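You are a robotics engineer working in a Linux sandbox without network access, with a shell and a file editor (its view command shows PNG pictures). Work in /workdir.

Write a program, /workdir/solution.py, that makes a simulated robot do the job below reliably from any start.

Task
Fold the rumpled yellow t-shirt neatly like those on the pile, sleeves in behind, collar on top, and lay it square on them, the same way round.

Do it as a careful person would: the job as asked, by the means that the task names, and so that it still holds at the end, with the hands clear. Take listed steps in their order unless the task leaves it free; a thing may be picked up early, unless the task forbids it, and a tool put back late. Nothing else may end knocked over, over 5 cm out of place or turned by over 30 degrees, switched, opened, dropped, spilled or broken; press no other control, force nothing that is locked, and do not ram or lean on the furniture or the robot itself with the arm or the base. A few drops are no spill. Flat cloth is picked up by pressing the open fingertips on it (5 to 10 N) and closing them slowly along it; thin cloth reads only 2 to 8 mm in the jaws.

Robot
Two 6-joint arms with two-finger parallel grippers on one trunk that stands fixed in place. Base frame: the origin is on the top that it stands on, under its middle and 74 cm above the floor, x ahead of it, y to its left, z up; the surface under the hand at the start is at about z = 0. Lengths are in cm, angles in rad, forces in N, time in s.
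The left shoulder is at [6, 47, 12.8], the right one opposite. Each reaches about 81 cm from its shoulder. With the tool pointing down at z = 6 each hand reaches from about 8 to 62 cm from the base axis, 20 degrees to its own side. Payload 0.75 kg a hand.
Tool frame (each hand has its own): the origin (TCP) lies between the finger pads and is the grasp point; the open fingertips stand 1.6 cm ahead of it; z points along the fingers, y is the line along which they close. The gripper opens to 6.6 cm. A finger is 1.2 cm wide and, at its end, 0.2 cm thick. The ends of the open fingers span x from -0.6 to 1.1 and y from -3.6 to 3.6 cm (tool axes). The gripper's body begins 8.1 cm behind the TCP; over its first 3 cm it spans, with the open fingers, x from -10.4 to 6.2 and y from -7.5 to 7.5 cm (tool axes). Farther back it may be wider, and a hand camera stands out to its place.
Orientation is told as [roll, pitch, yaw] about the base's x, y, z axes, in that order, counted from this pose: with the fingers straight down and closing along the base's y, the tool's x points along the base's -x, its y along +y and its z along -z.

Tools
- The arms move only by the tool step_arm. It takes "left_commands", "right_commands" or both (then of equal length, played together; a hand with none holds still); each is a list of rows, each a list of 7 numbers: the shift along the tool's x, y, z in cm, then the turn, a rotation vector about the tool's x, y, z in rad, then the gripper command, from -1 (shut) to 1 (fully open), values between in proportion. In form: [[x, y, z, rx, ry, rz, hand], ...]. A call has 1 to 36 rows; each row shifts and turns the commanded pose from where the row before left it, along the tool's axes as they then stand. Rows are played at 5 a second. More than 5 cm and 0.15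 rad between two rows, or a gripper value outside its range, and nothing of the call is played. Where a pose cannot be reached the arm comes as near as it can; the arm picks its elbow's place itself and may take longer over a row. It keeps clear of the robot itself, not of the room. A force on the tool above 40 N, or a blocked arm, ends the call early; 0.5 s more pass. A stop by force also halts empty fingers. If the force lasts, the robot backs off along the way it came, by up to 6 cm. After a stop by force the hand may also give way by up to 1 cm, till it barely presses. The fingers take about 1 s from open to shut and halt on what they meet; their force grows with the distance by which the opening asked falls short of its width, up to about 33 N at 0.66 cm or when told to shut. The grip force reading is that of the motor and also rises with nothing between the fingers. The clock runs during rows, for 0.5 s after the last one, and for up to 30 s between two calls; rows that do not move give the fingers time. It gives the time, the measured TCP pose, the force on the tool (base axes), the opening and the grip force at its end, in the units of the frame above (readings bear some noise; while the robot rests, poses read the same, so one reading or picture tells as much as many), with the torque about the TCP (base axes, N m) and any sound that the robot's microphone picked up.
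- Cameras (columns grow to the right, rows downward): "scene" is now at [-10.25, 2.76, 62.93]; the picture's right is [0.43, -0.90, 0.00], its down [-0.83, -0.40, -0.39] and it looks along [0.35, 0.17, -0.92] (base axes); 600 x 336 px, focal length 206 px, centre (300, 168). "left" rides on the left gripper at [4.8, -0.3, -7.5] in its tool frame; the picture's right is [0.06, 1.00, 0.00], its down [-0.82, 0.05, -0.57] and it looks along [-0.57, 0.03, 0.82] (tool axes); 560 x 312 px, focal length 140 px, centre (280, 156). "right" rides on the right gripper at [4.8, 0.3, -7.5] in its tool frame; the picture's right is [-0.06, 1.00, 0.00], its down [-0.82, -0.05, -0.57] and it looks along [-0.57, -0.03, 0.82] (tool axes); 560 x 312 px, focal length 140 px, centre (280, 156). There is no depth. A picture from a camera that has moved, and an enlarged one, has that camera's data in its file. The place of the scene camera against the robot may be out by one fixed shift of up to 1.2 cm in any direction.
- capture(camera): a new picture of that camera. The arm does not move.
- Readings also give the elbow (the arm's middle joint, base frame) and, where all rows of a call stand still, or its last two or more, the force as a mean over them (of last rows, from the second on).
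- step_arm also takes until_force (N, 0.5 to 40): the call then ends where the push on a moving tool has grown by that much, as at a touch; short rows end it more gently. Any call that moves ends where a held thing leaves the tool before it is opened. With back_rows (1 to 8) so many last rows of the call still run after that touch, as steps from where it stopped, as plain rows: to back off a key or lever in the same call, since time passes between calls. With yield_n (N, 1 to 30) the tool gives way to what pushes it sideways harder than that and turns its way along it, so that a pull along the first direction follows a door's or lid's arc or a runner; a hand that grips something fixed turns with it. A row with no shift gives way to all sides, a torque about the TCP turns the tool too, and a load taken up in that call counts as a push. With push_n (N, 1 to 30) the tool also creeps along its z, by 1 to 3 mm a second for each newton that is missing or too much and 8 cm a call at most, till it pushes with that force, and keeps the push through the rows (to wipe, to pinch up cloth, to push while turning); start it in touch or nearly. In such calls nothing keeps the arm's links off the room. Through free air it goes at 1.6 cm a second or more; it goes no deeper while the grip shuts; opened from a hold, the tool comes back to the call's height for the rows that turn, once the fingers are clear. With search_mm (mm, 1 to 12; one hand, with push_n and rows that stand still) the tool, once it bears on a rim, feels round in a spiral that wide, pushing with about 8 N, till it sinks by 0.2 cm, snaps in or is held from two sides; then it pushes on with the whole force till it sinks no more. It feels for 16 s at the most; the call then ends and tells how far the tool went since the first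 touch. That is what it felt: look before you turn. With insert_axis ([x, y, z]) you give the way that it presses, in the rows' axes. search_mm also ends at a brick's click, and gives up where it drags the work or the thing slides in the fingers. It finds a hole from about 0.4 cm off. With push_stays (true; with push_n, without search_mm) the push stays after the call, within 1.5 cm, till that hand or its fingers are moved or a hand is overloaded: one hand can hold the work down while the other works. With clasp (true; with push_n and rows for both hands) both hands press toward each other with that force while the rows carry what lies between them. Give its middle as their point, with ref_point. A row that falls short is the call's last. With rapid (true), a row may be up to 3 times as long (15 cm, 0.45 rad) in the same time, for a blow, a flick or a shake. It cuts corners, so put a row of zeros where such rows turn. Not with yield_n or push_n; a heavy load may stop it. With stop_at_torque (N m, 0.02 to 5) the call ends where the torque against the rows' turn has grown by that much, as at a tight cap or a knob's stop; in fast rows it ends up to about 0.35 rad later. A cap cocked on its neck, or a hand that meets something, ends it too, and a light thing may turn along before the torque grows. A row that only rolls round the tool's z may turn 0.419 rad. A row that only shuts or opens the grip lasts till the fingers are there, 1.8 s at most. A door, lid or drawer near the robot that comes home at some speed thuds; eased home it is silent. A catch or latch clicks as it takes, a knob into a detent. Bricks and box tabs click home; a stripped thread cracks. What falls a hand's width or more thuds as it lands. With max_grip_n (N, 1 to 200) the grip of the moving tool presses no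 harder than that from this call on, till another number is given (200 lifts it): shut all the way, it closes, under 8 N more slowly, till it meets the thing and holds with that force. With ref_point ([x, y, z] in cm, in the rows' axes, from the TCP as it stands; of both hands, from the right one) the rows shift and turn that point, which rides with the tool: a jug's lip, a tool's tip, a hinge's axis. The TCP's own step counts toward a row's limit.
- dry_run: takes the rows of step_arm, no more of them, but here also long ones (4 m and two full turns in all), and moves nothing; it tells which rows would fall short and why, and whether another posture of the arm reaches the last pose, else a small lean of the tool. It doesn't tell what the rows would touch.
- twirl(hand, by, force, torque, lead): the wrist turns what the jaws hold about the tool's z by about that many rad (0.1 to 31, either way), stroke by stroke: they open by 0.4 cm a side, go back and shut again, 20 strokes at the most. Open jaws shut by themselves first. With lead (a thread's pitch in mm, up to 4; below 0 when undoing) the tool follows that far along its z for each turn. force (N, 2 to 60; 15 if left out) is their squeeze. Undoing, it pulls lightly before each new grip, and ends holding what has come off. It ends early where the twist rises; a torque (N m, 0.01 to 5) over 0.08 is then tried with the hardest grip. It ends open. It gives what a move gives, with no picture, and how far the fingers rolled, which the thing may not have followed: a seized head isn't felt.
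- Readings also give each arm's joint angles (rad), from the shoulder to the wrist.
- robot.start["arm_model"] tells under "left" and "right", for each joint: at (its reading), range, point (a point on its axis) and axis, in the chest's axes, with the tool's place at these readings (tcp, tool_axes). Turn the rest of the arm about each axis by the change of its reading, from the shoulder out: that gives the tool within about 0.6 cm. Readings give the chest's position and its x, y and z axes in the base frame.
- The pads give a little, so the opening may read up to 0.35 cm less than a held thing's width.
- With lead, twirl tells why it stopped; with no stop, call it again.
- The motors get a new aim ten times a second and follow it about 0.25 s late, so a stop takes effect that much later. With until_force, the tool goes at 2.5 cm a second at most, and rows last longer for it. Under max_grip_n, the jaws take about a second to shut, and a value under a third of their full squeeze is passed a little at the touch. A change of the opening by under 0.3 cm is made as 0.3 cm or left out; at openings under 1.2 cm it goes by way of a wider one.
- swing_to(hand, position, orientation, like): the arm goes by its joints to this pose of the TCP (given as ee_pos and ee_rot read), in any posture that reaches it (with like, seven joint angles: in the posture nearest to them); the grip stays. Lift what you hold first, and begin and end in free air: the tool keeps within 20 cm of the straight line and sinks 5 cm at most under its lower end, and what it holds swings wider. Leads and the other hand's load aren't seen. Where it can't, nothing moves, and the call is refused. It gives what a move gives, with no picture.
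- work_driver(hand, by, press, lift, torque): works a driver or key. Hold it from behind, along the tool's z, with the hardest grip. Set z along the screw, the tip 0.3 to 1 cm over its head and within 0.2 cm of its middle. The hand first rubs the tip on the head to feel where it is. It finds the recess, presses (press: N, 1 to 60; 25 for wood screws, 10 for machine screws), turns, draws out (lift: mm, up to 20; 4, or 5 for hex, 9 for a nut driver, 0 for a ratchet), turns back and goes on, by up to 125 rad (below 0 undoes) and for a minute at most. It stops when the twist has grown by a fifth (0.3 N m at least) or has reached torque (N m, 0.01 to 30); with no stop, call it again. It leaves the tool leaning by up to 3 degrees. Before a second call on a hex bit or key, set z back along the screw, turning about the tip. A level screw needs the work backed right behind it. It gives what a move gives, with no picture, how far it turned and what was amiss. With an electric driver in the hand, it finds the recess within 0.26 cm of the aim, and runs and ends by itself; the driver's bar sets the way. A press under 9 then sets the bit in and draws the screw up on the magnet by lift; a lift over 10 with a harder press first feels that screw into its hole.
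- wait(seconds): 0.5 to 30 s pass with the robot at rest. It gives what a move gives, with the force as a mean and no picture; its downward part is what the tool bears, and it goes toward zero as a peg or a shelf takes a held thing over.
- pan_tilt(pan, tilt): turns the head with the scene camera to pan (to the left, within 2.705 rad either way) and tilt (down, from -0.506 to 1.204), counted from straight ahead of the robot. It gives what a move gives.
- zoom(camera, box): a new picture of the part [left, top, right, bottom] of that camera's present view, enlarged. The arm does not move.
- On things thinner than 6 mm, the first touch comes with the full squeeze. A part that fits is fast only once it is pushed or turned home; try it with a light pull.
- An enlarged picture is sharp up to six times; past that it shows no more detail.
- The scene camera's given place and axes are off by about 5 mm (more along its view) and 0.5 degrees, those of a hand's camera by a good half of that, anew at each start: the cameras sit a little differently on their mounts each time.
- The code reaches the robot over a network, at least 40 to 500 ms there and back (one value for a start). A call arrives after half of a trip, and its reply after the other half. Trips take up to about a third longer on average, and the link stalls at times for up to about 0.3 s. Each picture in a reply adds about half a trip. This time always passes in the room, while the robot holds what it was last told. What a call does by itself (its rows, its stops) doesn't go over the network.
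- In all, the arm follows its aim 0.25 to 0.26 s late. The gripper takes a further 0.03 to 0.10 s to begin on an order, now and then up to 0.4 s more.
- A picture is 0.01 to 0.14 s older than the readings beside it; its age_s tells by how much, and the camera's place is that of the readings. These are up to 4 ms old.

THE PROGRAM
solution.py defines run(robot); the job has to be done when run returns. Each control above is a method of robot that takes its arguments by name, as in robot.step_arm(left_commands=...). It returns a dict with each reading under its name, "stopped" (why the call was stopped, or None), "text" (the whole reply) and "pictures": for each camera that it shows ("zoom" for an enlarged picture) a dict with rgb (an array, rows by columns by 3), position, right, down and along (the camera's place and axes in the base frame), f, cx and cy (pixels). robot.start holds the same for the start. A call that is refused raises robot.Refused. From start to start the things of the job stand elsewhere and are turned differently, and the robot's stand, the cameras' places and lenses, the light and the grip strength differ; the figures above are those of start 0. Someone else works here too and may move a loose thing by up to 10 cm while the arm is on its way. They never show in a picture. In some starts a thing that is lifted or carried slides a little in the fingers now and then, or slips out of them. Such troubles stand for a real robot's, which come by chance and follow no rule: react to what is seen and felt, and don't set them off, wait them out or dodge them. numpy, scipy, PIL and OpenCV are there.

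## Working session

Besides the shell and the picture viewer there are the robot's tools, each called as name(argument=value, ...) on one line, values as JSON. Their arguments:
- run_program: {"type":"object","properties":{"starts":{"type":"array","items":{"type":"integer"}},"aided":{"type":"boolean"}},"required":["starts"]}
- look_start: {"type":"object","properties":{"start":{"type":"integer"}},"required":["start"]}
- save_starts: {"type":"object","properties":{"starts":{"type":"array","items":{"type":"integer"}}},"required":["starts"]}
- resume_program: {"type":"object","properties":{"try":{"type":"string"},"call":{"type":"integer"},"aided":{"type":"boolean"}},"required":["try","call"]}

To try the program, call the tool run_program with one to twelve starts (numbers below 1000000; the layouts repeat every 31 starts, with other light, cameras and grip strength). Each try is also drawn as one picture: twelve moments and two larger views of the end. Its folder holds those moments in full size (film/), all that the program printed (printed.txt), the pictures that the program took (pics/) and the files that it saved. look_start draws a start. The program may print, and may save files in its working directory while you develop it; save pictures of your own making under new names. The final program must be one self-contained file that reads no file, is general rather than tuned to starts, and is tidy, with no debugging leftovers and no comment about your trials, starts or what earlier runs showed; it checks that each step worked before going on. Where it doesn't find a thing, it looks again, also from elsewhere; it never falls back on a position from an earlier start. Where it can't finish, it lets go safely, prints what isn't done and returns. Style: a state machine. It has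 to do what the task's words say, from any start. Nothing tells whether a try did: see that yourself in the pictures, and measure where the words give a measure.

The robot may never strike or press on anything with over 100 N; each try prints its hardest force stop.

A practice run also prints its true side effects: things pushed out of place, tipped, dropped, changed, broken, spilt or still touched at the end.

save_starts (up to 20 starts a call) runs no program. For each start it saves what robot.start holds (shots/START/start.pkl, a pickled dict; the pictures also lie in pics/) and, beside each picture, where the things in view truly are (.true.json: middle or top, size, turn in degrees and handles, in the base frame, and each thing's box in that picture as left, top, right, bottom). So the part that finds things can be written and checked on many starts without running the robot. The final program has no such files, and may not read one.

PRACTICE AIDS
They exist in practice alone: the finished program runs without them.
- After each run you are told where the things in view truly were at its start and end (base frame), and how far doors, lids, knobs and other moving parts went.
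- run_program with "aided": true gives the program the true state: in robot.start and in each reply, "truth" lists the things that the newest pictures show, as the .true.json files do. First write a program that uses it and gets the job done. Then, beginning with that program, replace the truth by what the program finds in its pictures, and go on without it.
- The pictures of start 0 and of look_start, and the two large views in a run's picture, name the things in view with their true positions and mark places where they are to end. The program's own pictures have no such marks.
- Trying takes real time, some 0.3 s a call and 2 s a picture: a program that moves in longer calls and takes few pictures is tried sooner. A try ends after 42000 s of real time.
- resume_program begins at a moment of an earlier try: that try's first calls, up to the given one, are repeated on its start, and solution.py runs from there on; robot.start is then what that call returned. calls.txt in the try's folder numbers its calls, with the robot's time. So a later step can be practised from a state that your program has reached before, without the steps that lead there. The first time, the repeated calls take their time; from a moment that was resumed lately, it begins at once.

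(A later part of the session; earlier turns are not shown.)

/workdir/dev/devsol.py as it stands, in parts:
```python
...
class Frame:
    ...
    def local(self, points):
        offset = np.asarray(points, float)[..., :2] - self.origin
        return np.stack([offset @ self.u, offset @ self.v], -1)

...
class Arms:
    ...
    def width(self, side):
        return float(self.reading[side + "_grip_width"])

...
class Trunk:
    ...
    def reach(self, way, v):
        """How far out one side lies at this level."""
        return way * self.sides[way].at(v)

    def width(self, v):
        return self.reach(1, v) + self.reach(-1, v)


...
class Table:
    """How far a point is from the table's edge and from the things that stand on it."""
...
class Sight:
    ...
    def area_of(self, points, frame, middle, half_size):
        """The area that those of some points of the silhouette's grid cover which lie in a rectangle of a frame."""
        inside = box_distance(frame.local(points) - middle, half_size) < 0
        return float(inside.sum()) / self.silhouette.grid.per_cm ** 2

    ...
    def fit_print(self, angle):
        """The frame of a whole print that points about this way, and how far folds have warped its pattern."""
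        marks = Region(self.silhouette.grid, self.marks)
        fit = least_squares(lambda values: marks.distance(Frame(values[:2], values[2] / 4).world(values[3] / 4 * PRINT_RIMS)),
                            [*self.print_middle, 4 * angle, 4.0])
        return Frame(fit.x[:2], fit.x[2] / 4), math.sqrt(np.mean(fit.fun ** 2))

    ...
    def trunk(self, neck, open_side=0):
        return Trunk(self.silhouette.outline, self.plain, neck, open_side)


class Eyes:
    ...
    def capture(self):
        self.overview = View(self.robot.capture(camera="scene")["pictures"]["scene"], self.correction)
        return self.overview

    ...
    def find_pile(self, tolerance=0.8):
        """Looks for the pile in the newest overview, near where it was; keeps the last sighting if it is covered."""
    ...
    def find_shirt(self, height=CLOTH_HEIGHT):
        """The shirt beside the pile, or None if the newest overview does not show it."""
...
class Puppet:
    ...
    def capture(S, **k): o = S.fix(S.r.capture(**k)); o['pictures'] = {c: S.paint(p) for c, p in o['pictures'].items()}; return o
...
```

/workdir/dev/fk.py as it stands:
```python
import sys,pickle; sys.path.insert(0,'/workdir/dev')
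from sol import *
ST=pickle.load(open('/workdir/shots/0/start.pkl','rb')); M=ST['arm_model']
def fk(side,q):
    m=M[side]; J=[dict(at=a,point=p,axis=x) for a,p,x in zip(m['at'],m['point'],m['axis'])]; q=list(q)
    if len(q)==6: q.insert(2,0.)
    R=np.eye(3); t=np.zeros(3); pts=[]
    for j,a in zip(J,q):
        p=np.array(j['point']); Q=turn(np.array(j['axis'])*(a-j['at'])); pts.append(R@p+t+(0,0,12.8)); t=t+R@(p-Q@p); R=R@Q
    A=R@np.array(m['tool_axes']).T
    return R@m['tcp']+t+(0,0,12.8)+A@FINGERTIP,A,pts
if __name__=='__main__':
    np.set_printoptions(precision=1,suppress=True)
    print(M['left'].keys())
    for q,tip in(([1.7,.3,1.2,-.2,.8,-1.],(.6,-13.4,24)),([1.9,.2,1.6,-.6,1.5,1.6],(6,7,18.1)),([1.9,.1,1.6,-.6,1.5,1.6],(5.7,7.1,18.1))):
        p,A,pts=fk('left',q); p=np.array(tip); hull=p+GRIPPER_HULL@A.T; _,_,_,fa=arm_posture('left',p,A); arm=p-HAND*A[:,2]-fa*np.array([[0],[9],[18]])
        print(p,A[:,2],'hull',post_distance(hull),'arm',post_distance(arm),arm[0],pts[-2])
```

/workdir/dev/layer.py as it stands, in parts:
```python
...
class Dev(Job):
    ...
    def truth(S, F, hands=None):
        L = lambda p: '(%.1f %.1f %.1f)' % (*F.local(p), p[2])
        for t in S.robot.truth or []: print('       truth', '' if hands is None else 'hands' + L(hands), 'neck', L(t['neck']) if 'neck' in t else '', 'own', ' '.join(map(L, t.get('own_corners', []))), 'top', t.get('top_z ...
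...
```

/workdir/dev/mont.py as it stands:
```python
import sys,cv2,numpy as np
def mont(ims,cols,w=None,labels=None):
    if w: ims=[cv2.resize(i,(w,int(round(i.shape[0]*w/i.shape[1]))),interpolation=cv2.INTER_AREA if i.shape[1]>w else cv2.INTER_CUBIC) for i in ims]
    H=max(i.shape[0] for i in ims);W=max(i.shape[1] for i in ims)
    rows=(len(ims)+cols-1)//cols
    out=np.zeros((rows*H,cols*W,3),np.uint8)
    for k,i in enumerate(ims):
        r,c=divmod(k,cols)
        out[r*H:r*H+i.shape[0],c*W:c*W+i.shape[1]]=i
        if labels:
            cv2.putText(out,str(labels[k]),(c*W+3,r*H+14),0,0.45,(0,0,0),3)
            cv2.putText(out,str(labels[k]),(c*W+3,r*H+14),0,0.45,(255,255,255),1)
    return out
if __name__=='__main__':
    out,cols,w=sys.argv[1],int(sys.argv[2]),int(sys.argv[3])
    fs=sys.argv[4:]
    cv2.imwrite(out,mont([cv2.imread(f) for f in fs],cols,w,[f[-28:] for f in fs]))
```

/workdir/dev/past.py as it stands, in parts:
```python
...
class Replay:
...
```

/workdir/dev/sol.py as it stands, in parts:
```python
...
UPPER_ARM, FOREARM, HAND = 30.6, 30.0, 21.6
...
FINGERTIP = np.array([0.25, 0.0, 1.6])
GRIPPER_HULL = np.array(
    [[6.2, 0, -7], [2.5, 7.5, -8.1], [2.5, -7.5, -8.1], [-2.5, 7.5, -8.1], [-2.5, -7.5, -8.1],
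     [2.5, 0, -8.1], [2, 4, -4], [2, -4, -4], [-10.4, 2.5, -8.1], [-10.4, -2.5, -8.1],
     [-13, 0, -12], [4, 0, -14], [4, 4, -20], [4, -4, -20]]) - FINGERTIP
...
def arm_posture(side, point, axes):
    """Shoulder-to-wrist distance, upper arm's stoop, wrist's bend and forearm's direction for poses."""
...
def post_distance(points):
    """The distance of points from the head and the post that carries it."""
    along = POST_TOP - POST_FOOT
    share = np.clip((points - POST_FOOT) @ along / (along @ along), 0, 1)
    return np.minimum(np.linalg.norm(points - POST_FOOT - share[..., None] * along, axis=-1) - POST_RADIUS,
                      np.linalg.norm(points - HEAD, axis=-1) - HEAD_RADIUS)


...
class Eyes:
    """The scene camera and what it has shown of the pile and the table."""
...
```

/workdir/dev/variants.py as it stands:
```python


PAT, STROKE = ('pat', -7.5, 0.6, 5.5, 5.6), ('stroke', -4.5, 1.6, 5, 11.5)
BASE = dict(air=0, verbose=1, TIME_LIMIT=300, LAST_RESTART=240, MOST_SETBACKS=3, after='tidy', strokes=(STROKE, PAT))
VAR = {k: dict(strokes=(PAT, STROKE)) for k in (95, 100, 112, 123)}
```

```bash
cd /workdir; cat dev/fake.py dev/puppet.py dev/allfake.sh; cat dev/build.py dev/ed.py
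```

```text
# kinematic stand-in robot for smoke tests: replays given pictures
import sys,pickle,numpy as np,cv2,json,glob; sys.path.insert(0,'/workdir/dev')
from sol import *
def scene(s):
    f=glob.glob(f'/workdir/runs/006_start{s}/D.pkl')
    if f: return pickle.load(open(f[0],'rb'))['scene']
    f=sorted(glob.glob(sorted(glob.glob(f'/workdir/runs/01[2-9]_start{s}'))[-1]+'/pics/*_scene.png')); f=[x for x in f if int(x.split('/')[-1][:3])>=9][0]
    d=json.load(open(f[:-4]+'.json')); d['rgb']=cv2.imread(f)[...,::-1].copy(); return d
class Fake:
    class Refused(Exception): pass
    def __init__(S,s):
        S.start=pickle.load(open((glob.glob(f'/workdir/shots/{s}/start.pkl')+['/workdir/shots/25/start.pkl'])[0],'rb')); S.P=scene(s); S.R={k:v for k,v in S.start.items() if k not in('pictures','text')}; S.t=0
    def out(S,**k): return {**S.R,'time':S.t,'stopped':None,'text':'time',**k}
    def pan_tilt(S,pan,tilt): return S.out()
    def wait(S,seconds): return S.out()
    def swing_to(S,hand,position,orientation,like=None): S.R[hand+'_ee_pos']=position; S.R[hand+'_ee_rot']=orientation; return S.out()
    def capture(S,camera): return S.out(pictures={camera:dict(S.P)})
    def zoom(S,camera,box):
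        p=dict(S.P); k=min(600/(box[2]-box[0]),336/(box[3]-box[1])); c=np.array([box[0]+box[2],box[1]+box[3]])/2; t=np.array([300,168])-k*c
        p['rgb']=cv2.warpAffine(p['rgb'],np.array([[k,0,t[0]],[0,k,t[1]]]),(600,336)); p['f']*=k; p['cx']=p['cx']*k+t[0]; p['cy']=p['cy']*k+t[1]
        return S.out(pictures={'zoom':p})
    def step_arm(S,**k):
        for s in SIDES:
            rows=k.get(s+'_commands')
            if not rows: continue
            assert len(rows)<=36
            p=np.array(S.R[s+'_ee_pos'],float); R=Rotation.from_euler('xyz',S.R[s+'_ee_rot']).as_matrix()@TOOL_DOWN
            for r in rows:
                assert np.linalg.norm(r[:3])<=5 and np.linalg.norm(r[3:6])<=.15 and -1<=r[6]<=1,r
                p=p+R@r[:3]; R=R@turn(r[3:6]); sp=arm_posture(s,p+R@FINGERTIP,R)[0]; assert sp<59.8,(s,p,sp)
            S.R[s+'_ee_pos']=p.tolist(); S.R[s+'_ee_rot']=Rotation.from_matrix(R@TOOL_DOWN).as_euler('xyz').tolist(); S.R[s+'_grip_width']=max(.3,(rows[-1][6]+1)*3.3); n=len(rows)
        S.t+=n*.2+.7; return S.out()
if __name__=='__main__':
    import devsol as D,os,time
    for s in sys.argv[1].split(','):
        os.makedirs(f'/workdir/runs/fake_start{s}',exist_ok=True); os.chdir(f'/workdir/runs/fake_start{s}'); os.system('rm -f d*.png')
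        V={**D.BASE,'verbose':0,**eval(sys.argv[2] if len(sys.argv)>2 else '{}')}; p=D.Puppet(Fake(int(s)),False,V); j=D.Dev(p,V,p); print('=====',s); j.run()


class Puppet:
    """Paints a make-believe shirt into the pictures and lifts low poses clear of the real one."""
    def __init__(S, r, air, V):
        S.r = r; S.air = air; S.V = V; S.Refused = r.Refused; S.shape = None; S.mark = None; S.cmd = {}; S.shut = {}; S.start = S.fix(dict(r.start)); S.heap = None
        for s in SIDES: S.sync(s, S.start)
    def up(S, p): return p + UP * 9 * np.clip(1 - p[2] / 25, 0, 1) * S.air
    def down(S, p): return p - UP * 9 * np.clip(1 - (p[2] - 9) / 16, 0, 1) * S.air
    def axes(S, o, s): return Rotation.from_euler('xyz', o[s + '_ee_rot']).as_matrix() @ TOOL_DOWN
    def sync(S, s, o): S.cmd[s] = np.array(o[s + '_ee_pos'], float), S.axes(o, s)
    def fix(S, o):
        for s in SIDES:
            if s + '_ee_pos' in o: o[s + '_ee_pos'] = S.down(np.array(o[s + '_ee_pos'], float)).tolist()
            if S.shut.get(s) and s + '_grip_width' in o: o[s + '_grip_width'] = 1.2
        return o
    def pan_tilt(S, **k): return S.fix(S.r.pan_tilt(**k))
    def wait(S, **k):
        o = S.fix(S.r.wait(**k))
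        for s in SIDES: S.sync(s, o)
        return o
    def swing_to(S, **k):
        o = S.fix(S.r.swing_to(**k)); S.cmd[k['hand']] = np.array(k['position']), Rotation.from_euler('xyz', k['orientation']).as_matrix() @ TOOL_DOWN; return o
    def step_arm(S, **k):
        for s in SIDES:
            rows = []
            for r in k.get(s + '_commands', []):
                p, R = S.cmd[s]; q = p + R @ r[:3]; d = R.T @ (S.up(q) - S.up(p)); rows.append([*d.tolist(), *r[3:]]); S.cmd[s] = q, R @ turn(r[3:6]); S.shut[s] = r[6] == -1
            if rows: k[s + '_commands'] = rows
        return S.fix(S.r.step_arm(**k))
    def paint(S, p):
        p = dict(p); v = View(p); im = v.rgb.copy()
        if S.shape is not None:
            m = widened(yellow(im) & ~v.covered_by(S.pile.corners(1.2)), 9) & ~v.covered_by(S.pile.corners(1.2)); ring = widened(m, 15) & ~m & ~v.covered_by(S.pile.corners(1.2))
            if m.any(): im[widened(m, 9) & ~v.covered_by(S.pile.corners(1.2))] = np.median(im[ring], 0)
            for poly in S.shape: cv2.fillPoly(im, [np.round(16 * (v.pixel(at_height(poly, .5)) - .5)).astype(np.int32)], (220, 170, 50), cv2.LINE_AA, 4)
            off = S.table.top.distance(v.on_plane(np.stack(np.indices(im.shape[:2])[::-1], -1) + .5, .5 * UP, UP)) > 0.2; im[off] = v.rgb[off]
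            if S.mark is not None: cv2.fillPoly(im, [v.pixel(at_height(S.mark + 4.4 * direction(np.linspace(0, 6.28, 30)), .5)).astype(np.int32)], (200, 60, 120))
        p['rgb'] = im; return p
    def capture(S, **k): o = S.fix(S.r.capture(**k)); o['pictures'] = {c: S.paint(p) for c, p in o['pictures'].items()}; return o
    def zoom(S, **k): o = S.fix(S.r.zoom(**k)); o['pictures'] = {c: S.paint(p) for c, p in o['pictures'].items()}; return o
    def planned(S, job, best): S.pile = job.eyes.pile; S.table = job.eyes.table
    def trail(S, side, F, cuff): S.first = side; S.cuff = cuff; S.mark = None; k = .78 if cuff < 0 and S.pile.frame.v[0] < 0 else 1; S.shape = [F.world(np.array([(-1, 0), (1, 0), (7, -25), (5, -41), (0, -45), (-7, -30)]) * k)]
    def after(S, st, job):
        G = job.laid_in; O = resampled(OUTLINE, .4)
        if st is State.SHAKE_OUT:
            e = {s: job.plan.legs[-1][s][-1][0][:2] for s in SIDES}; a, b = e[S.first], e[OTHER[S.first]]; back = unit(job.plan.legs[-1][S.first][0][0][:2] - a)
            g = 1 if np.cross(at_height(b - a, 0), at_height(back, 0))[2] > 0 else -1; c, h = np.array([-23. * g, -12]), np.array([13.5 * g, -41.5])
            F = Frame((0, 0), heading(b - a) - heading(Frame((0, 0), 0).world(h - c))); F = Frame((a + b) / 2 - F.world((c + h) / 2), F.angle); W = F.world(O); d = (W - a) @ back
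            S.shape = [W - np.minimum(d, 0)[:, None] * back, W - (np.maximum(d, 0) + 2 * np.minimum(d, 0))[:, None] * back]; S.flip = g == S.cuff; S.mark = None if S.flip else F.world((0, -12))
        elif st in (State.LAY_BY_SHOULDERS, State.LAY_BY_HEM):
            if st is State.LAY_BY_SHOULDERS and (S.flip or S.V.get('hem')): O[:, 1] = np.minimum(O[:, 1], -4)
            S.shape = [G.world(O)]; S.mark = G.world((0, -14.6))
        elif st is State.FOLD_SIDES:
            for w in (1, -1): O[:, 0] = w * np.minimum(w * O[:, 0], 9.3 + O[:, 1] / 20)
            S.shape = [G.world(O)]; S.mark = G.world((0, -14.6))
        elif st is State.FOLD_IN_HALF:
            O[:, 0] = np.clip(O[:, 0], -9.2, 9.2); O[:, 1] = np.maximum(O[:, 1], -21.5); G = G.moved((0, -HALF_FOLD_TRAVEL)); S.shape = [G.world(O)]; S.mark = G.world((0, -14.6))
        elif st is State.SHIFT_PACKET:
            (s, w), = job.plan.legs[0].items(); d = (w[-1][0] - job.plan.starts[s][0])[:2]; S.shape = [S.shape[0] + d]; S.mark = S.mark + d
        elif st in (State.LAY_ON_PILE,): S.shape = []; S.mark = None
#!/bin/bash
# usage: allfake.sh starts
cd /workdir; echo $1 | tr ',' '\n' | xargs -P2 -I{} sh -c 'python dev/fake.py {} "dict(TIME_LIMIT=400,verbose=2,MOST_SETBACKS=0)" > /tmp/fake_{}.txt 2>&1'
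python - $1 <<'PY'
import sys,re
for s in sys.argv[1].split(','):
    o=s.rjust(2)+' '; st=''
    for l in open(f'/tmp/fake_{s}.txt'):
        m=re.match(r'\[\d+\] \S+ ([A-Z_]+)$',l.strip())
        if m: st=m[1]; o+='' if st in('CALIBRATE','CHECK_PILE') else '|'+{'FOLD_SIDES':'fan','SHAKE_OUT':'sh','LAY_BY_SHOULDERS':'ls','LAY_BY_HEM':'lh','FOLD_FIRST_SIDE':'f1','FOLD_SECOND_SIDE':'f2','FOLD_IN_HALF':'half','SHIFT_PACKET':'shift','LAY_ON_PILE':'pile'}.get(st,st)+' '
        m=re.match(r'\s+plan \[(.*?)\] (\S+) (?:droop \S+ )?(\[.*?\]) \{',l)
        if m: o+='%.0f+%.0f '%(min(map(float,m[1].split(','))),float(m[2]))+(re.sub(r'\.0|[ \[\]\']','',m[3])+' ' if st in('FOLD_SIDES','FOLD_FIRST_SIDE','LAY_BY_SHOULDERS') else '')
        if 'no plan' in l: o+='NOPLAN'+l.split('plan')[1].strip()[:60]+' '
        if 'Error' in l: o+=l.strip()[:80]
    print(o[:300])
PY
import glob,sys
s=''.join(open(f).read() for f in sorted(glob.glob('/workdir/src/*.py')))
open('/workdir/dev/sol.py','w').write(s)
d=s+''.join(open('/workdir/dev/'+f).read() for f in('layer.py','puppet.py','variants.py'))
open('/workdir/dev/devsol.py','w').write(d)
if 'dev' in sys.argv: open('/workdir/solution.py','w').write(d)
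if 'final' in sys.argv: open('/workdir/solution.py','w').write(s)
import os
P=lambda p: os.path.join('/workdir',p)
def sub(path,a,b,cnt=1):
    s=open(P(path)).read(); assert a in s,(path,a); open(P(path),'w').write(s.replace(a,b,cnt))
def between(path,a,b,new):
    s=open(P(path)).read(); i=s.index(a); j=s.index(b,i) if b else len(s); open(P(path),'w').write(s[:i]+new+s[j:])
```

```bash
cd /workdir; python dev/build.py; grep -h "robot's body" runs/031_start112/log.txt | head -2 | cut -c1-200; grep -h -A3 "robot's body" runs/031_start112/log.txt | grep -v TEXT| head -4 | cut -c1-200; python - <<'E'
import sys; sys.path.insert(0,'dev')
from fk import *
np.set_printoptions(precision=1,suppress=True,linewidth=200)
for q,tip in(([1.6,.4,1.9,-.8,.8,0.],(14.1,2.1,1.8)),([1.9,.2,1.5,-.8,1.7,-.2],(9.6,7.9,24.3)),([1.7,.3,1.2,-.2,.8,-1.],(.6,-13.4,24)),([1.9,.2,1.6,-.6,1.5,1.6],(6,7,18.1))):
    p,A,pts=fk('left',q); print(p); p=np.array(tip); hull=p+GRIPPER_HULL@A.T; _,_,_,fa=arm_posture('left',p,A); arm=p-HAND*A[:,2]-fa*np.array([[0],[9],[18]])
    print('  z',A[:,2],'x',A[:,0],'hull',post_distance(hull),'arm',post_distance(arm),arm[0], 'cam',p+A@([4.8,0,-7.5]-FINGERTIP), hull[10])
E
ls runs/031_start111/film; tail -5 runs/031_start111/calls.txt | cut -c1-300
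```

```text
   TEXT 153 left hand out of reach, approached as far as the arm can: row 1 (row 1: the arm would meet the robot's body; short by 1.0 cm and 0.017 rad)
   TEXT 154 left hand out of reach, approached as far as the arm can: row 1 (row 1: the arm would meet the robot's body; short by 4.8 cm and 0.087 rad)
   after: a hand fell short of its pose
FINISHED [155] 255s/10144 setbacks 0
[16.   3.3  0.1]
  z [ 0.5 -0.2 -0.8] x [0.5 0.8 0.1] hull [14.3 15.8  8.9 13.1  3.9 10.9 13.7  9.1  7.   2.3  4.5 11.8 13.  11. ] arm [ 7.9 14.6 21.7] [ 3.1  6.5 19.9] cam [11.9  7.8  9.9] [ 0.2 -6.3 11.7]
[ 8.7  7.4 22.8]
  z [ 0.7 -0.  -0.7] x [0.3 0.9 0.4] hull [16.8 16.1 12.7 12.9  7.8 13.1 15.8 13.2  5.9  1.8  2.  12.5 11.2 11.7] arm [ 7.3 16.2 25.2] [-6.4  8.5 38.7] cam [ 4.4 12.1 32. ] [-5.1 -3.3 28.7]
[  1.5 -13.4  27.7]
  z [ 0.  -0.8 -0.7] x [ 0.9  0.3 -0.2] hull [11.9 15.2  4.  12.9  0.7  9.3 13.6  7.1  7.8  4.9  4.2 10.2 13.4 10.6] arm [ 8.4 14.3 22.1] [-0.4  3.  38.1] cam [ 4.5 -5.4 28.9] [-12.5  -6.5  35.9]
[ 4.9  6.8 16.4]
  z [ 0.6 -0.1 -0.8] x [-0.7  0.4 -0.6] hull [ 7.6 15.1  0.7 16.2  4.8  7.7 12.1  4.7 16.4 13.7 15.9  7.3 11.3  3.7] arm [ 7.  15.9 24.9] [-6.4  8.5 35.8] cam [-2.6  9.3 23. ] [ 8.2  3.2 36.6]
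00_0s.png
01_30s.png
02_72s.png
03_100s.png
04_127s.png
05_168s.png
06_247s.png
07_323s.png
08_370s.png
09_393s.png
10_438s.png
11_456s.png
285 454.9 s swing_to
286 455.0 s capture
287 455.1 s zoom
288 455.2 s capture
289 455.5 s zoom
```

```bash
cd /workdir; python - <<'E'
import sys,glob,cv2,numpy as np
sys.path.insert(0,'dev')
from mont import mont
ims=[];lab=[]
for s,t in ((95,'w1 8.8/9.0'),(109,'w-1 8.9/9.3'),(100,'w-1 10.6/8.6'),(106,'w-1 10.9/6.9'),(121,'w-1 10.7/7.4'),(123,'w1 7.9/11.1'),(112,'w-1 9.4/11.2'),(96,'w-1 9.0/11.4')):
    fs=sorted(glob.glob(f'runs/031_start{s}/d[0-9]*.png'))
    k=[i for i,f in enumerate(fs) if 'fold_sides' in f][0]
    for f in (fs[k],fs[k+2]):
        im=cv2.imread(f); ims.append(cv2.resize(im,(390,390),interpolation=cv2.INTER_AREA)); lab.append(f'{s}:{t}')
cv2.imwrite('view/a.png',mont(ims,4,None,lab))
E
```

```text
(no output)
```

View /workdir/view/a.png

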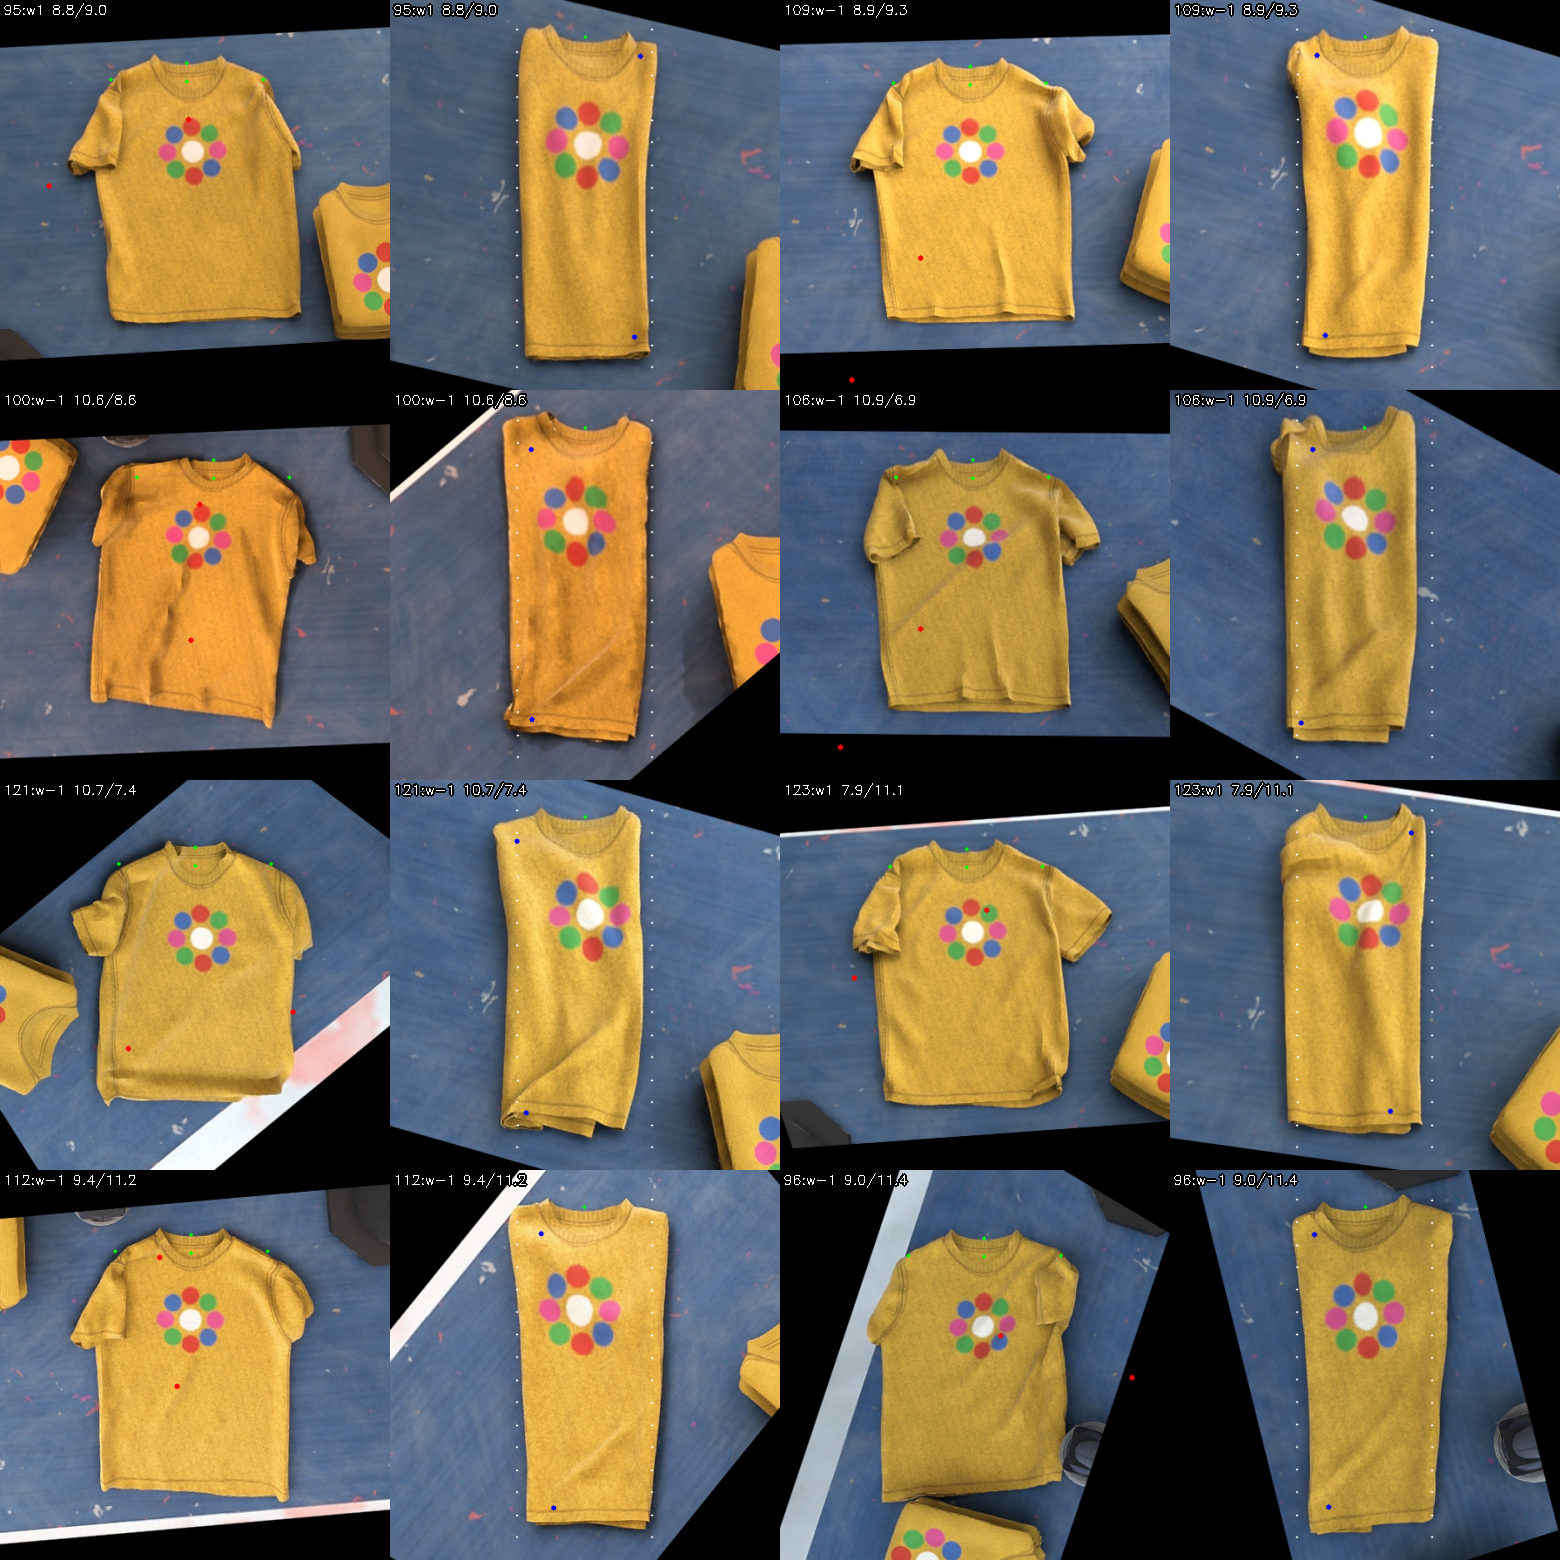

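```bash
cd /workdir; for s in 93 95 97 112 106 109 123; do echo "== $s"; grep -B1 -m1 "END pile" runs/031_start$s/log.txt | sed -E 's/own .*top/top/' | cut -c1-200; done; awk '/LAY_ON_PILE$/{f=1} f' runs/031_start106/log.txt | grep -E "carry|laid|truth" | head -12 | cut -c1-200; cat dev/past.py
```

```text
== 93
       truth  neck (0.5 10.7 6.4) top 9.8 open 0.26 corners (10.4 10.2 7.3) (-8.4 10.3 7.2) (-7.1 -10.3 7.6) (7.7 -10.5 8.0)
   END pile [22.96, -8.69, -0.0] State.DONE [0.4, 0.05, 0.15, 0.1, 0.11]
== 95
       truth  neck (0.6 11.5 6.4) top 10.0 open 0.29 corners (10.4 10.3 6.2) (-7.9 11.3 7.8) (-7.4 -10.2 8.7) (8.5 -9.7 7.0)
   END pile [21.92, -17.29, 0.05] State.DONE [0.43, 0.91, 0.09, 0.06, 0.83]
== 97
       truth  neck (-2.8 10.9 6.4) top 10.4 open 0.28 corners (-10.4 10.2 6.7) (-8.0 -11.0 7.9) (8.4 -9.0 7.9) (9.0 10.2 5.9)
   END pile [23.18, -18.45, -0.35] State.DONE [0.41, 0.11, 0.28, 0.67, 0.43]
== 112
       truth  neck (0.3 10.5 6.4) top 10.2 open 0.28 corners (-9.7 10.1 6.7) (-8.7 -10.3 8.1) (7.5 -11.8 7.3) (10.2 8.9 7.1)
   END pile [5.31, -21.68, -0.11] State.DONE [0.41, 0.5, 0.17, 0.42, 0.25]
== 106
       truth  neck (-0.1 12.2 5.7) top 10.3 open 0.3 corners (10.9 9.8 6.4) (-9.4 12.0 7.7) (-9.9 -8.3 7.2) (8.6 -9.5 7.5)
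   END pile [28.23, -32.76, 0.59] State.TAKE_OFF_PILE [0.73, 0.06, 1.08, 0.71, 0.62]
== 109
       truth  neck (-2.7 3.0 6.4) top 11.7 open 0.23 corners (-13.0 3.7 6.0) (-10.7 -12.8 7.6) (5.9 -11.4 7.8) (7.1 5.0 6.4)
   END pile [28.44, -31.87, -0.34] State.TAKE_OFF_PILE [0.57, 1.1, 1.21, 0.11, 1.53]
== 123
       truth  neck (0.5 10.2 6.4) top 11.8 open 0.27 corners (-8.0 9.4 8.4) (-9.3 -9.3 7.8) (9.5 -9.6 6.5) (10.0 8.6 7.0)
   END pile [20.37, -18.51, -0.51] State.TAKE_OFF_PILE [0.5, 1.22, 0.26, 0.29, 0.25]
     carry [123] 200s/7493 l [18.7 12.3 23.4] lag[-0.2  0.1 -0.8] w0.68 q[ 0.8 -0.4  2.2  1.1  0.9  0.6] | r [23.5  1.7 24.2] lag[-0.3 -0.2  0. ] w0.60 q[0.9 0.5 1.1 0.9 1.6 0.8]
       truth hands(0.0 0.0 23.8) neck (-1.3 5.3 9.1) own (-4.4 2.6 12.9) (6.5 0.2 12.7) (-2.7 3.6 13.1) (0.0 4.8 11.5) top 27.6 open 0.16 
     carry [127] 206s/7966 l [ 33.  -22.8  25.6] lag[ 0.3  0.1 -0.6] w0.68 q[1.1 0.8 0.8 1.  0.5 1.2] | r [ 39.3 -32.5  25.6] lag[ 0.2 -0.1 -0.6] w0.60 q[ 0.1  0.3  1.3  0.7  2.  -0. ]
       truth hands(0.0 0.0 25.6) neck (-0.6 4.3 10.2) own (-4.2 1.8 14.2) (8.5 -0.3 14.1) (-0.6 2.8 12.9) (0.1 4.1 12.4) top 28.4 open 0.15 
     carry [129] 207s/8113 l [ 30.1 -24.6  18.3] lag[-0.1 -0.  -0.7] w0.68 q[1.2 0.8 0.8 0.5 0.4 1.5] | r [ 36.5 -33.6  19.1] lag[-0.   0.2  0.1] w0.50 q[ 0.1  0.3  1.5  0.6  2.  -0. ]
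       truth hands(0.0 0.0 18.7) neck (-0.8 6.3 3.7) own (-4.3 3.4 7.4) (8.8 0.7 7.6) (0.0 4.2 6.3) (0.0 6.0 5.8) top 21.9 open 0.17 
     carry [131] 209s/8239 l [ 25.4 -27.6  11.8] lag[ 0.   0.3 -0.9] w0.68 q[1.3 0.9 0.8 0.3 0.3 1.7] | r [ 31.6 -37.3  11.7] lag[ 0.   0.3 -0.1] w0.50 q[ 0.   0.3  1.8  0.5  1.8 -0.3]
       truth hands(0.0 0.0 11.7) neck (-1.1 13.1 2.4) own (-4.7 9.3 6.6) (8.7 6.9 6.5) (-0.4 10.0 6.3) (-0.6 11.6 5.5) top 14.3 open 0.24 
     carry [133] 211s/8485 l [ 20.6 -29.6   8.1] lag[ 0.8 -0.  -0.6] w0.68 q[ 1.4  1.   0.8 -1.6  0.1  3.1] | r [ 26.6 -40.6   7.8] lag[ 0.1  0.4 -0.1] w0.48 q[-0.1 -0.1  2.3  0.5  1.3 -0.8]
       truth hands(0.0 0.0 7.9) neck (-1.0 17.3 5.7) own (-4.7 12.2 7.4) (8.4 12.0 6.4) (-0.9 13.2 6.6) (-0.4 14.6 6.9) top 10.6 open 0.3 
     laid [134] 211s/8493 l err[0.4 1.7 0.4] w0.68 | r err[0.1 0.1 0.1] w0.48
       truth  neck (-0.1 12.2 5.7) own (-4.2 7.5 7.4) (8.8 6.1 6.4) (-0.3 8.1 6.6) (0.3 9.4 6.8) top 10.3 open 0.3 corners (10.9 9.8 6.4) (-9.4 12.0 7.7) (-9.9 -8.3 7.2) (8.6 -9.5 7.5)
import sys,glob,json,re,cv2,numpy as np; sys.path.insert(0,'/workdir/dev')
from sol import *
def pic(f):
    d=json.load(open(f[:-4]+'.json')); d['rgb']=cv2.imread(f)[...,::-1].copy(); return d
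class Replay:
    def __init__(S,scene,zoom): S.s,S.z=scene,zoom
    def capture(S,camera): return dict(pictures=dict(scene=pic(S.s)))
    def zoom(S,camera,box): return dict(pictures=dict(zoom=pic(S.z)))
def looks(run):
    """yields (call, state dict or None, eyes, sight) for each scene+zoom pair"""
    st={int(l.split(' ',1)[0]):eval(l.split(' ',1)[1]) for l in open(run+'/states.txt')}
    fs=sorted(glob.glob(run+'/pics/*.png')); e=Eyes(None); e.correction=np.array(next(iter(st.values()))['correction']); keys=sorted(st); out=[]
    pairs=[(a,b) for a,b in zip(fs,fs[1:]) if a.endswith('scene.png') and b.endswith('zoom.png') and int(a.split('/')[-1][:3])>=11]
    for a,b in pairs:
        e.robot=Replay(a,b); e.capture()
        if e.pile is None: e.find_pile(); e.table=Table(e.overview)
        yield int(a.split('/')[-1][:3]),e,e.find_shirt()
```

```bash
cd /workdir; python - <<'E'
import json,re
for s in (93,95,97,112,106,123):
    log=open(f'runs/031_start{s}/log.txt').read()
    n=int(re.search(r'\[(\d+)\] \S+ CHECK_PILE',log)[1])
    for l in open(f'runs/031_start{s}/truth.txt'):
        k,j=l.split(' ',1)
        if int(k)>n:
            T=json.loads(j)
            for t in T:
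                if s==93 or t['name']=='yellow t-shirt': print(s,k,{a:b for a,b in t.items() if a not in('box','own_corners') and (s==93 or a in('size','size_cm','top_z','turn','lies_open'))})
            break
E
```

```text
93 177 {'name': 'yellow t-shirt', 'centre': [23.0, -9.2, 7.6], 'corners': [[33.1, -19.1, 7.3], [33.3, -0.3, 7.2], [12.7, -1.5, 7.6], [12.4, -16.3, 8.0]], 'top_z': 9.8, 'lies_open': 0.26, 'neck': [33.7, -9.2, 6.4]}
93 177 {'name': 'folded yellow t-shirt', 'centre': [23.4, -9.1, 5.2], 'size': [18.9, 22.9, 2.1], 'yaw': -90.0, 'tilt': 0, 'foot_top_z': [4.2, 6.2]}
95 139 {'top_z': 10.0, 'lies_open': 0.29}
97 133 {'top_z': 10.4, 'lies_open': 0.28}
112 145 {'top_z': 10.2, 'lies_open': 0.28}
106 149 {'top_z': 10.3, 'lies_open': 0.3}
123 121 {'top_z': 11.8, 'lies_open': 0.27}
```

```bash
cd /workdir; cat > /tmp/t1.py <<'E'
import sys; sys.path.insert(0,'/workdir/dev')
from past import *
from mont import mont
np.set_printoptions(precision=2,suppress=True,linewidth=200)
ims=[];lab=[]
for run in sorted(glob.glob('/workdir/runs/03[01]_start*')):
    st={int(l.split(' ',1)[0]):eval(l.split(' ',1)[1]) for l in open(run+'/states.txt')}
    tr={int(l.split(' ',1)[0]):json.loads(l.split(' ',1)[1]) for l in open(run+'/truth.txt')} if glob.glob(run+'/truth.txt') else {}
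    fs=sorted(glob.glob(run+'/pics/*.png')); e=Eyes(None); e.correction=np.array(next(iter(st.values()))['correction'])
    num=lambda f:int(f.split('/')[-1][:3])
    calls=[l.split() for l in open(run+'/calls.txt') if re.match(r'\d+ ',l)]
    shots=[int(c[0]) for c in calls if c[-1] in('capture','zoom')]
    print(run[-12:],len(shots),len(fs),[num(f) for f in fs][:14],shots[:14]); break
E
python /tmp/t1.py; ls runs/031_start123/pics | tail -30 | tr '\n' ' '; cat runs/031_start123/states.txt | cut -c1-20,150-260
```

```text
/030_start12 29 32 [0, 0, 0, 3, 5, 6, 9, 10, 12, 13, 26, 27, 43, 44] [3, 5, 6, 8, 9, 11, 12, 22, 23, 35, 36, 51, 52, 62]
088_zoom.json 088_zoom.png 104_scene.json 104_scene.png 105_zoom.json 105_zoom.png 131_zoom.json 131_zoom.png 132_scene.json 132_scene.png 135_zoom.json 135_zoom.png 137_zoom.json 137_zoom.png 139_zoom.json 139_zoom.png 142_zoom.json 142_zoom.png 146_scene.json 146_scene.png 147_zoom.json 147_zoom.png 167_scene.json 167_scene.png 168_zoom.json 168_zoom.png 197_scene.json 197_scene.png 198_zoom.json 198_zoom.png 12 {'correction': [064], 'last_move': None, 'laid_in': None, 'lays': 0, 'shakes': 0}
37 {'correction': [064], 'last_move': 'SHAKE_OUT', 'laid_in': [22.532062352837965, 19.159085145020907, 2.6179938779914944], 'lays':
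52 {'correction': [064], 'last_move': 'LAY_BY_SHOULDERS', 'laid_in': [55.64587155963303, 14.0, 0.0], 'lays': 1, 'shakes': 1}
70 {'correction': [064], 'last_move': 'FOLD_SIDES', 'laid_in': [55.71355411352509, 17.410423003097325, 0.1308996938995747], 'lays':
84 {'correction': [064], 'last_move': 'FOLD_IN_HALF', 'laid_in': [55.647565319252685, 15.907453101961309, 0.13848770823492415], 'la
122 {'correction': [764], 'last_move': 'LAY_ON_PILE', 'laid_in': None, 'pile': [20.371218750623306, -18.51488403453312, -0.51106936
141 {'correction': [764], 'last_move': 'LAY_BY_SHOULDERS', 'laid_in': [55.64587155963303, 14.0, 0.0], 'lays': 1, 'shakes': 1}
168 {'correction': [764], 'last_move': 'LAY_BY_SHOULDERS', 'laid_in': [55.64587155963303, 14.0, 0.0], 'lays': 2, 'shakes': 1}
```

```bash
cd /workdir; cat > dev/folded.py <<'E'
import sys; sys.path.insert(0,'/workdir/dev')
from past import *
def folded(pattern='/workdir/runs/03[01]_start*',moves=('FOLD_SIDES','FOLD_IN_HALF')):
  for run in sorted(glob.glob(pattern)):
    st={int(l.split(' ',1)[0]):eval(l.split(' ',1)[1]) for l in open(run+'/states.txt')}
    tr={int(l.split(' ',1)[0]):json.loads(l.split(' ',1)[1]) for l in open(run+'/truth.txt')} if glob.glob(run+'/truth.txt') else {}
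    fs=[f for f in sorted(glob.glob(run+'/pics/*.png'),key=lambda f:int(f.split('/')[-1].split('_')[0])) if not f.split('/')[-1].startswith('000')]
    calls=[l.split() for l in open(run+'/calls.txt') if re.match(r'\d+ ',l)]
    shots=[int(c[0]) for c in calls if c[-1] in('capture','zoom')]; F=dict(zip(shots,fs))
    e=Eyes(None); e.correction=np.array(next(iter(st.values()))['correction'])
    for n,d in st.items():
        if n not in F or n-1 not in F or 'state' in d: continue
        if e.pile is not None and d['last_move'] not in moves: continue
        e.robot=Replay(F[n-1],F[n]); e.capture(); e.find_pile()
        if e.table is None: e.table=Table(e.overview)
        if d['last_move'] in moves:
            T=[t for t in tr.get(n,[]) if t['name']=='yellow t-shirt']
            yield run.split('/')[-1].replace('start',''),n,d,e,e.find_shirt({'FOLD_SIDES':.8,'FOLD_IN_HALF':1.4}.get(d['last_move'],.5)),(T[0] if T else {})
E
cat > /tmp/t1.py <<'E'
import sys; sys.path.insert(0,'/workdir/dev')
from folded import *
from mont import mont
from devsol import Canvas
rows=[]
for name,n,d,e,s,T in folded():
    neck=s.neck(d['laid_in'][2])
    if neck is None: continue
    t=s.trunk(neck); mark,warp=s.fit_print(t.frame.angle); L=min(t.length,22)
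    mid=(t.reach(1,-5)-t.reach(-1,-5))/2; pr=t.frame.local(s.print_middle)
    w=t.width(-10)/2-2.2
    rid=s.area_of(s.ridges,t.frame,(mid,-L/2-2),(w,L/2-4.5))
    rows.append((d['last_move'][5:9],T.get('top_z',0),name,n,'len %.1f w %.1f %.1f off %.1f %.1f v %.1f warp %.2f rid %.0f turn %.2f'%(t.length,t.width(-4),t.width(3-t.length),-mid,pr[0]-mid,pr[1],warp,rid,mark.angle-t.frame.angle)))
for r in sorted(rows): print(*r)
E
python dev/build.py; python /tmp/t1.py
```

```text
IN_H 3.4 031_96 119 len 22.9 w 20.1 19.4 off -0.6 -2.0 v -14.6 warp 0.15 rid 6 turn 0.04
IN_H 3.5 031_112 107 len 22.0 w 19.5 17.5 off -0.2 -1.3 v -13.5 warp 0.14 rid 1 turn -0.00
IN_H 3.5 031_96 159 len 22.1 w 20.2 18.6 off -0.6 -1.2 v -14.2 warp 0.16 rid 9 turn 0.05
IN_H 3.5 031_96 170 len 22.0 w 20.1 18.6 off -0.2 -1.1 v -14.1 warp 0.15 rid 7 turn 0.06
IN_H 3.6 031_95 86 len 22.8 w 18.2 17.6 off -0.0 0.5 v -13.5 warp 0.11 rid 0 turn 0.02
IN_H 3.6 031_97 96 len 22.3 w 17.5 16.5 off 1.0 0.3 v -12.5 warp 0.11 rid 0 turn 0.00
IN_H 3.7 031_93 141 len 21.1 w 18.3 16.0 off -0.5 -0.2 v -11.9 warp 0.17 rid 2 turn 0.04
IN_H 3.7 031_95 106 len 22.9 w 18.2 17.1 off -0.1 0.3 v -13.5 warp 0.12 rid 0 turn 0.03
IN_H 3.7 031_96 148 len 22.0 w 19.9 19.0 off -0.6 -1.5 v -14.1 warp 0.18 rid 9 turn 0.02
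IN_H 3.8 031_100 87 len 21.5 w 22.2 19.5 off 2.2 0.7 v -12.3 warp 0.39 rid 8 turn -0.04
IN_H 3.8 031_96 135 len 22.0 w 20.6 19.1 off -1.1 -1.7 v -14.0 warp 0.17 rid 8 turn 0.04
IN_H 3.9 031_106 103 len 22.1 w 19.8 18.0 off -0.0 0.0 v -11.4 warp 0.19 rid 0 turn -0.06
IN_H 3.9 031_109 83 len 22.8 w 19.7 16.6 off -0.2 0.5 v -12.5 warp 0.13 rid 0 turn 0.00
IN_H 4.0 031_111 226 len 22.2 w 19.4 18.5 off 0.2 -0.5 v -13.8 warp 0.23 rid 0 turn 0.10
IN_H 4.0 031_111 252 len 22.2 w 19.6 18.4 off 0.5 -0.5 v -13.8 warp 0.20 rid 0 turn 0.10
IN_H 4.1 030_55 84 len 21.5 w 17.1 14.2 off 1.2 0.8 v -12.7 warp 0.12 rid 0 turn -0.03
IN_H 4.1 031_93 126 len 21.1 w 18.3 16.1 off 0.4 -0.1 v -11.9 warp 0.14 rid 0 turn -0.02
IN_H 4.2 030_55 112 len 21.5 w 17.4 13.6 off 1.1 0.8 v -12.6 warp 0.17 rid 1 turn -0.02
IN_H 4.3 030_45 83 len 21.9 w 18.1 14.8 off 0.4 0.3 v -12.9 warp 0.14 rid 0 turn -0.03
IN_H 4.3 030_45 98 len 21.5 w 18.3 14.1 off 0.5 0.1 v -12.8 warp 0.15 rid 0 turn -0.05
IN_H 4.4 031_111 211 len 22.4 w 19.0 19.3 off 0.5 -1.0 v -13.8 warp 0.14 rid 0 turn 0.06
IN_H 4.6 031_123 84 len 20.9 w 20.3 18.7 off 3.2 2.3 v -11.8 warp 0.14 rid 0 turn -0.01
IN_H 4.7 030_60 85 len 22.3 w 16.1 15.1 off -0.8 -1.0 v -12.6 warp 0.20 rid 0 turn 0.09
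IN_H 4.8 030_36 85 len 21.2 w 17.5 14.9 off 1.5 1.6 v -12.7 warp 0.22 rid 0 turn -0.05
IN_H 5.8 031_121 179 len 21.1 w 19.3 17.7 off -0.5 -1.9 v -12.4 warp 0.32 rid 5 turn -0.04
IN_H 5.8 031_121 198 len 21.1 w 19.3 17.7 off -0.5 -2.0 v -12.3 warp 0.31 rid 5 turn -0.04
IN_H 5.8 031_121 216 len 21.2 w 19.3 17.7 off -0.5 -2.0 v -12.3 warp 0.31 rid 6 turn -0.04
IN_H 6.1 031_121 156 len 20.8 w 19.3 17.4 off -0.1 -1.8 v -12.1 warp 0.28 rid 9 turn -0.05
SIDE 2.3 030_56 85 len 43.1 w 17.5 10.9 off -0.4 -0.6 v -14.0 warp 0.16 rid 0 turn -0.03
SIDE 2.3 031_96 86 len 42.9 w 20.5 16.0 off -1.2 -1.1 v -14.4 warp 0.16 rid 0 turn 0.09
SIDE 2.4 030_56 102 len 42.1 w 17.8 11.1 off -0.9 -0.5 v -13.7 warp 0.18 rid 0 turn 0.02
SIDE 2.4 031_112 74 len 42.4 w 20.7 16.5 off -0.9 -1.4 v -13.6 warp 0.20 rid 0 turn 0.02
SIDE 2.4 031_112 93 len 42.1 w 19.0 14.9 off -0.9 -1.3 v -13.9 warp 0.13 rid 0 turn 0.02
SIDE 2.4 031_95 72 len 43.0 w 17.9 16.1 off 0.1 0.4 v -14.3 warp 0.16 rid 0 turn -0.07
SIDE 2.4 031_96 105 len 43.0 w 19.4 15.4 off -1.1 -1.5 v -14.4 warp 0.17 rid 0 turn 0.08
SIDE 2.4 031_97 82 len 42.0 w 16.9 15.9 off -0.0 0.3 v -12.7 warp 0.22 rid 0 turn -0.06
SIDE 2.6 030_50 74 len 42.9 w 16.6 12.2 off 0.1 -0.4 v -13.4 warp 0.13 rid 0 turn -0.03
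SIDE 2.6 030_57 120 len 41.5 w 16.7 12.2 off -1.2 -0.3 v -12.4 warp 0.17 rid 0 turn 0.07
SIDE 2.6 031_111 196 len 42.0 w 19.4 17.3 off -0.5 -0.3 v -12.8 warp 0.14 rid 0 turn 0.06
SIDE 2.6 031_93 111 len 41.9 w 17.1 14.3 off -0.2 0.5 v -13.1 warp 0.18 rid 0 turn 0.05
SIDE 2.7 030_12 87 len 42.8 w 17.4 13.5 off 1.2 1.7 v -14.8 warp 0.18 rid 1 turn -0.02
SIDE 2.7 030_55 70 len 42.5 w 16.3 12.1 off 0.3 0.6 v -13.6 warp 0.22 rid 0 turn -0.02
SIDE 2.7 030_57 70 len 42.6 w 16.8 12.3 off -0.8 -0.2 v -12.5 warp 0.16 rid 0 turn 0.05
SIDE 2.7 030_57 97 len 41.7 w 16.7 12.2 off -0.9 -0.1 v -12.4 warp 0.18 rid 0 turn 0.06
SIDE 2.7 031_100 73 len 41.5 w 19.2 17.5 off 1.0 0.0 v -12.6 warp 0.21 rid 0 turn -0.02
SIDE 2.8 030_56 127 len 41.7 w 17.8 11.1 off -0.9 -0.3 v -13.6 warp 0.22 rid 3 turn 0.05
SIDE 2.8 030_74 70 len 42.9 w 17.6 12.0 off 0.5 1.2 v -14.7 warp 0.21 rid 7 turn -0.02
SIDE 2.9 030_12 70 len 43.2 w 17.2 13.3 off 1.0 1.6 v -14.9 warp 0.22 rid 2 turn -0.02
SIDE 2.9 030_45 69 len 42.1 w 16.9 11.8 off 0.6 0.2 v -13.3 warp 0.23 rid 0 turn -0.04
SIDE 2.9 030_74 88 len 42.5 w 17.7 12.3 off 0.5 1.4 v -14.5 warp 0.19 rid 14 turn -0.00
SIDE 2.9 031_109 69 len 42.6 w 18.3 14.9 off -0.2 -0.1 v -13.1 warp 0.28 rid 2 turn -0.05
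SIDE 2.9 031_121 102 len 41.6 w 18.1 17.9 off 1.7 2.0 v -13.3 warp 0.22 rid 0 turn 0.05
SIDE 3.3 030_60 70 len 41.8 w 16.2 12.6 off -0.7 -0.8 v -11.2 warp 0.30 rid 0 turn 0.02
SIDE 3.4 030_35 82 len 41.7 w 15.3 11.3 off 0.8 1.0 v -11.9 warp 0.20 rid 4 turn -0.00
SIDE 3.4 030_36 71 len 42.1 w 16.7 11.3 off 0.8 1.1 v -12.9 warp 0.27 rid 1 turn -0.09
SIDE 3.4 031_106 69 len 41.9 w 17.9 16.6 off 2.0 0.7 v -12.0 warp 0.27 rid 0 turn -0.07
SIDE 3.8 031_106 88 len 41.8 w 18.0 18.2 off 0.1 -0.6 v -12.0 warp 0.29 rid 20 turn -0.11
SIDE 4.1 031_121 141 len 42.3 w 17.6 14.6 off -1.3 -0.9 v -12.6 warp 0.32 rid 17 turn 0.11
SIDE 4.4 031_121 122 len 41.6 w 14.5 14.2 off 1.2 1.2 v -12.0 warp 0.37 rid 0 turn -0.17
SIDE 4.4 031_123 70 len 41.9 w 19.0 17.6 off 1.6 2.1 v -12.7 warp 0.21 rid 4 turn -0.06
```

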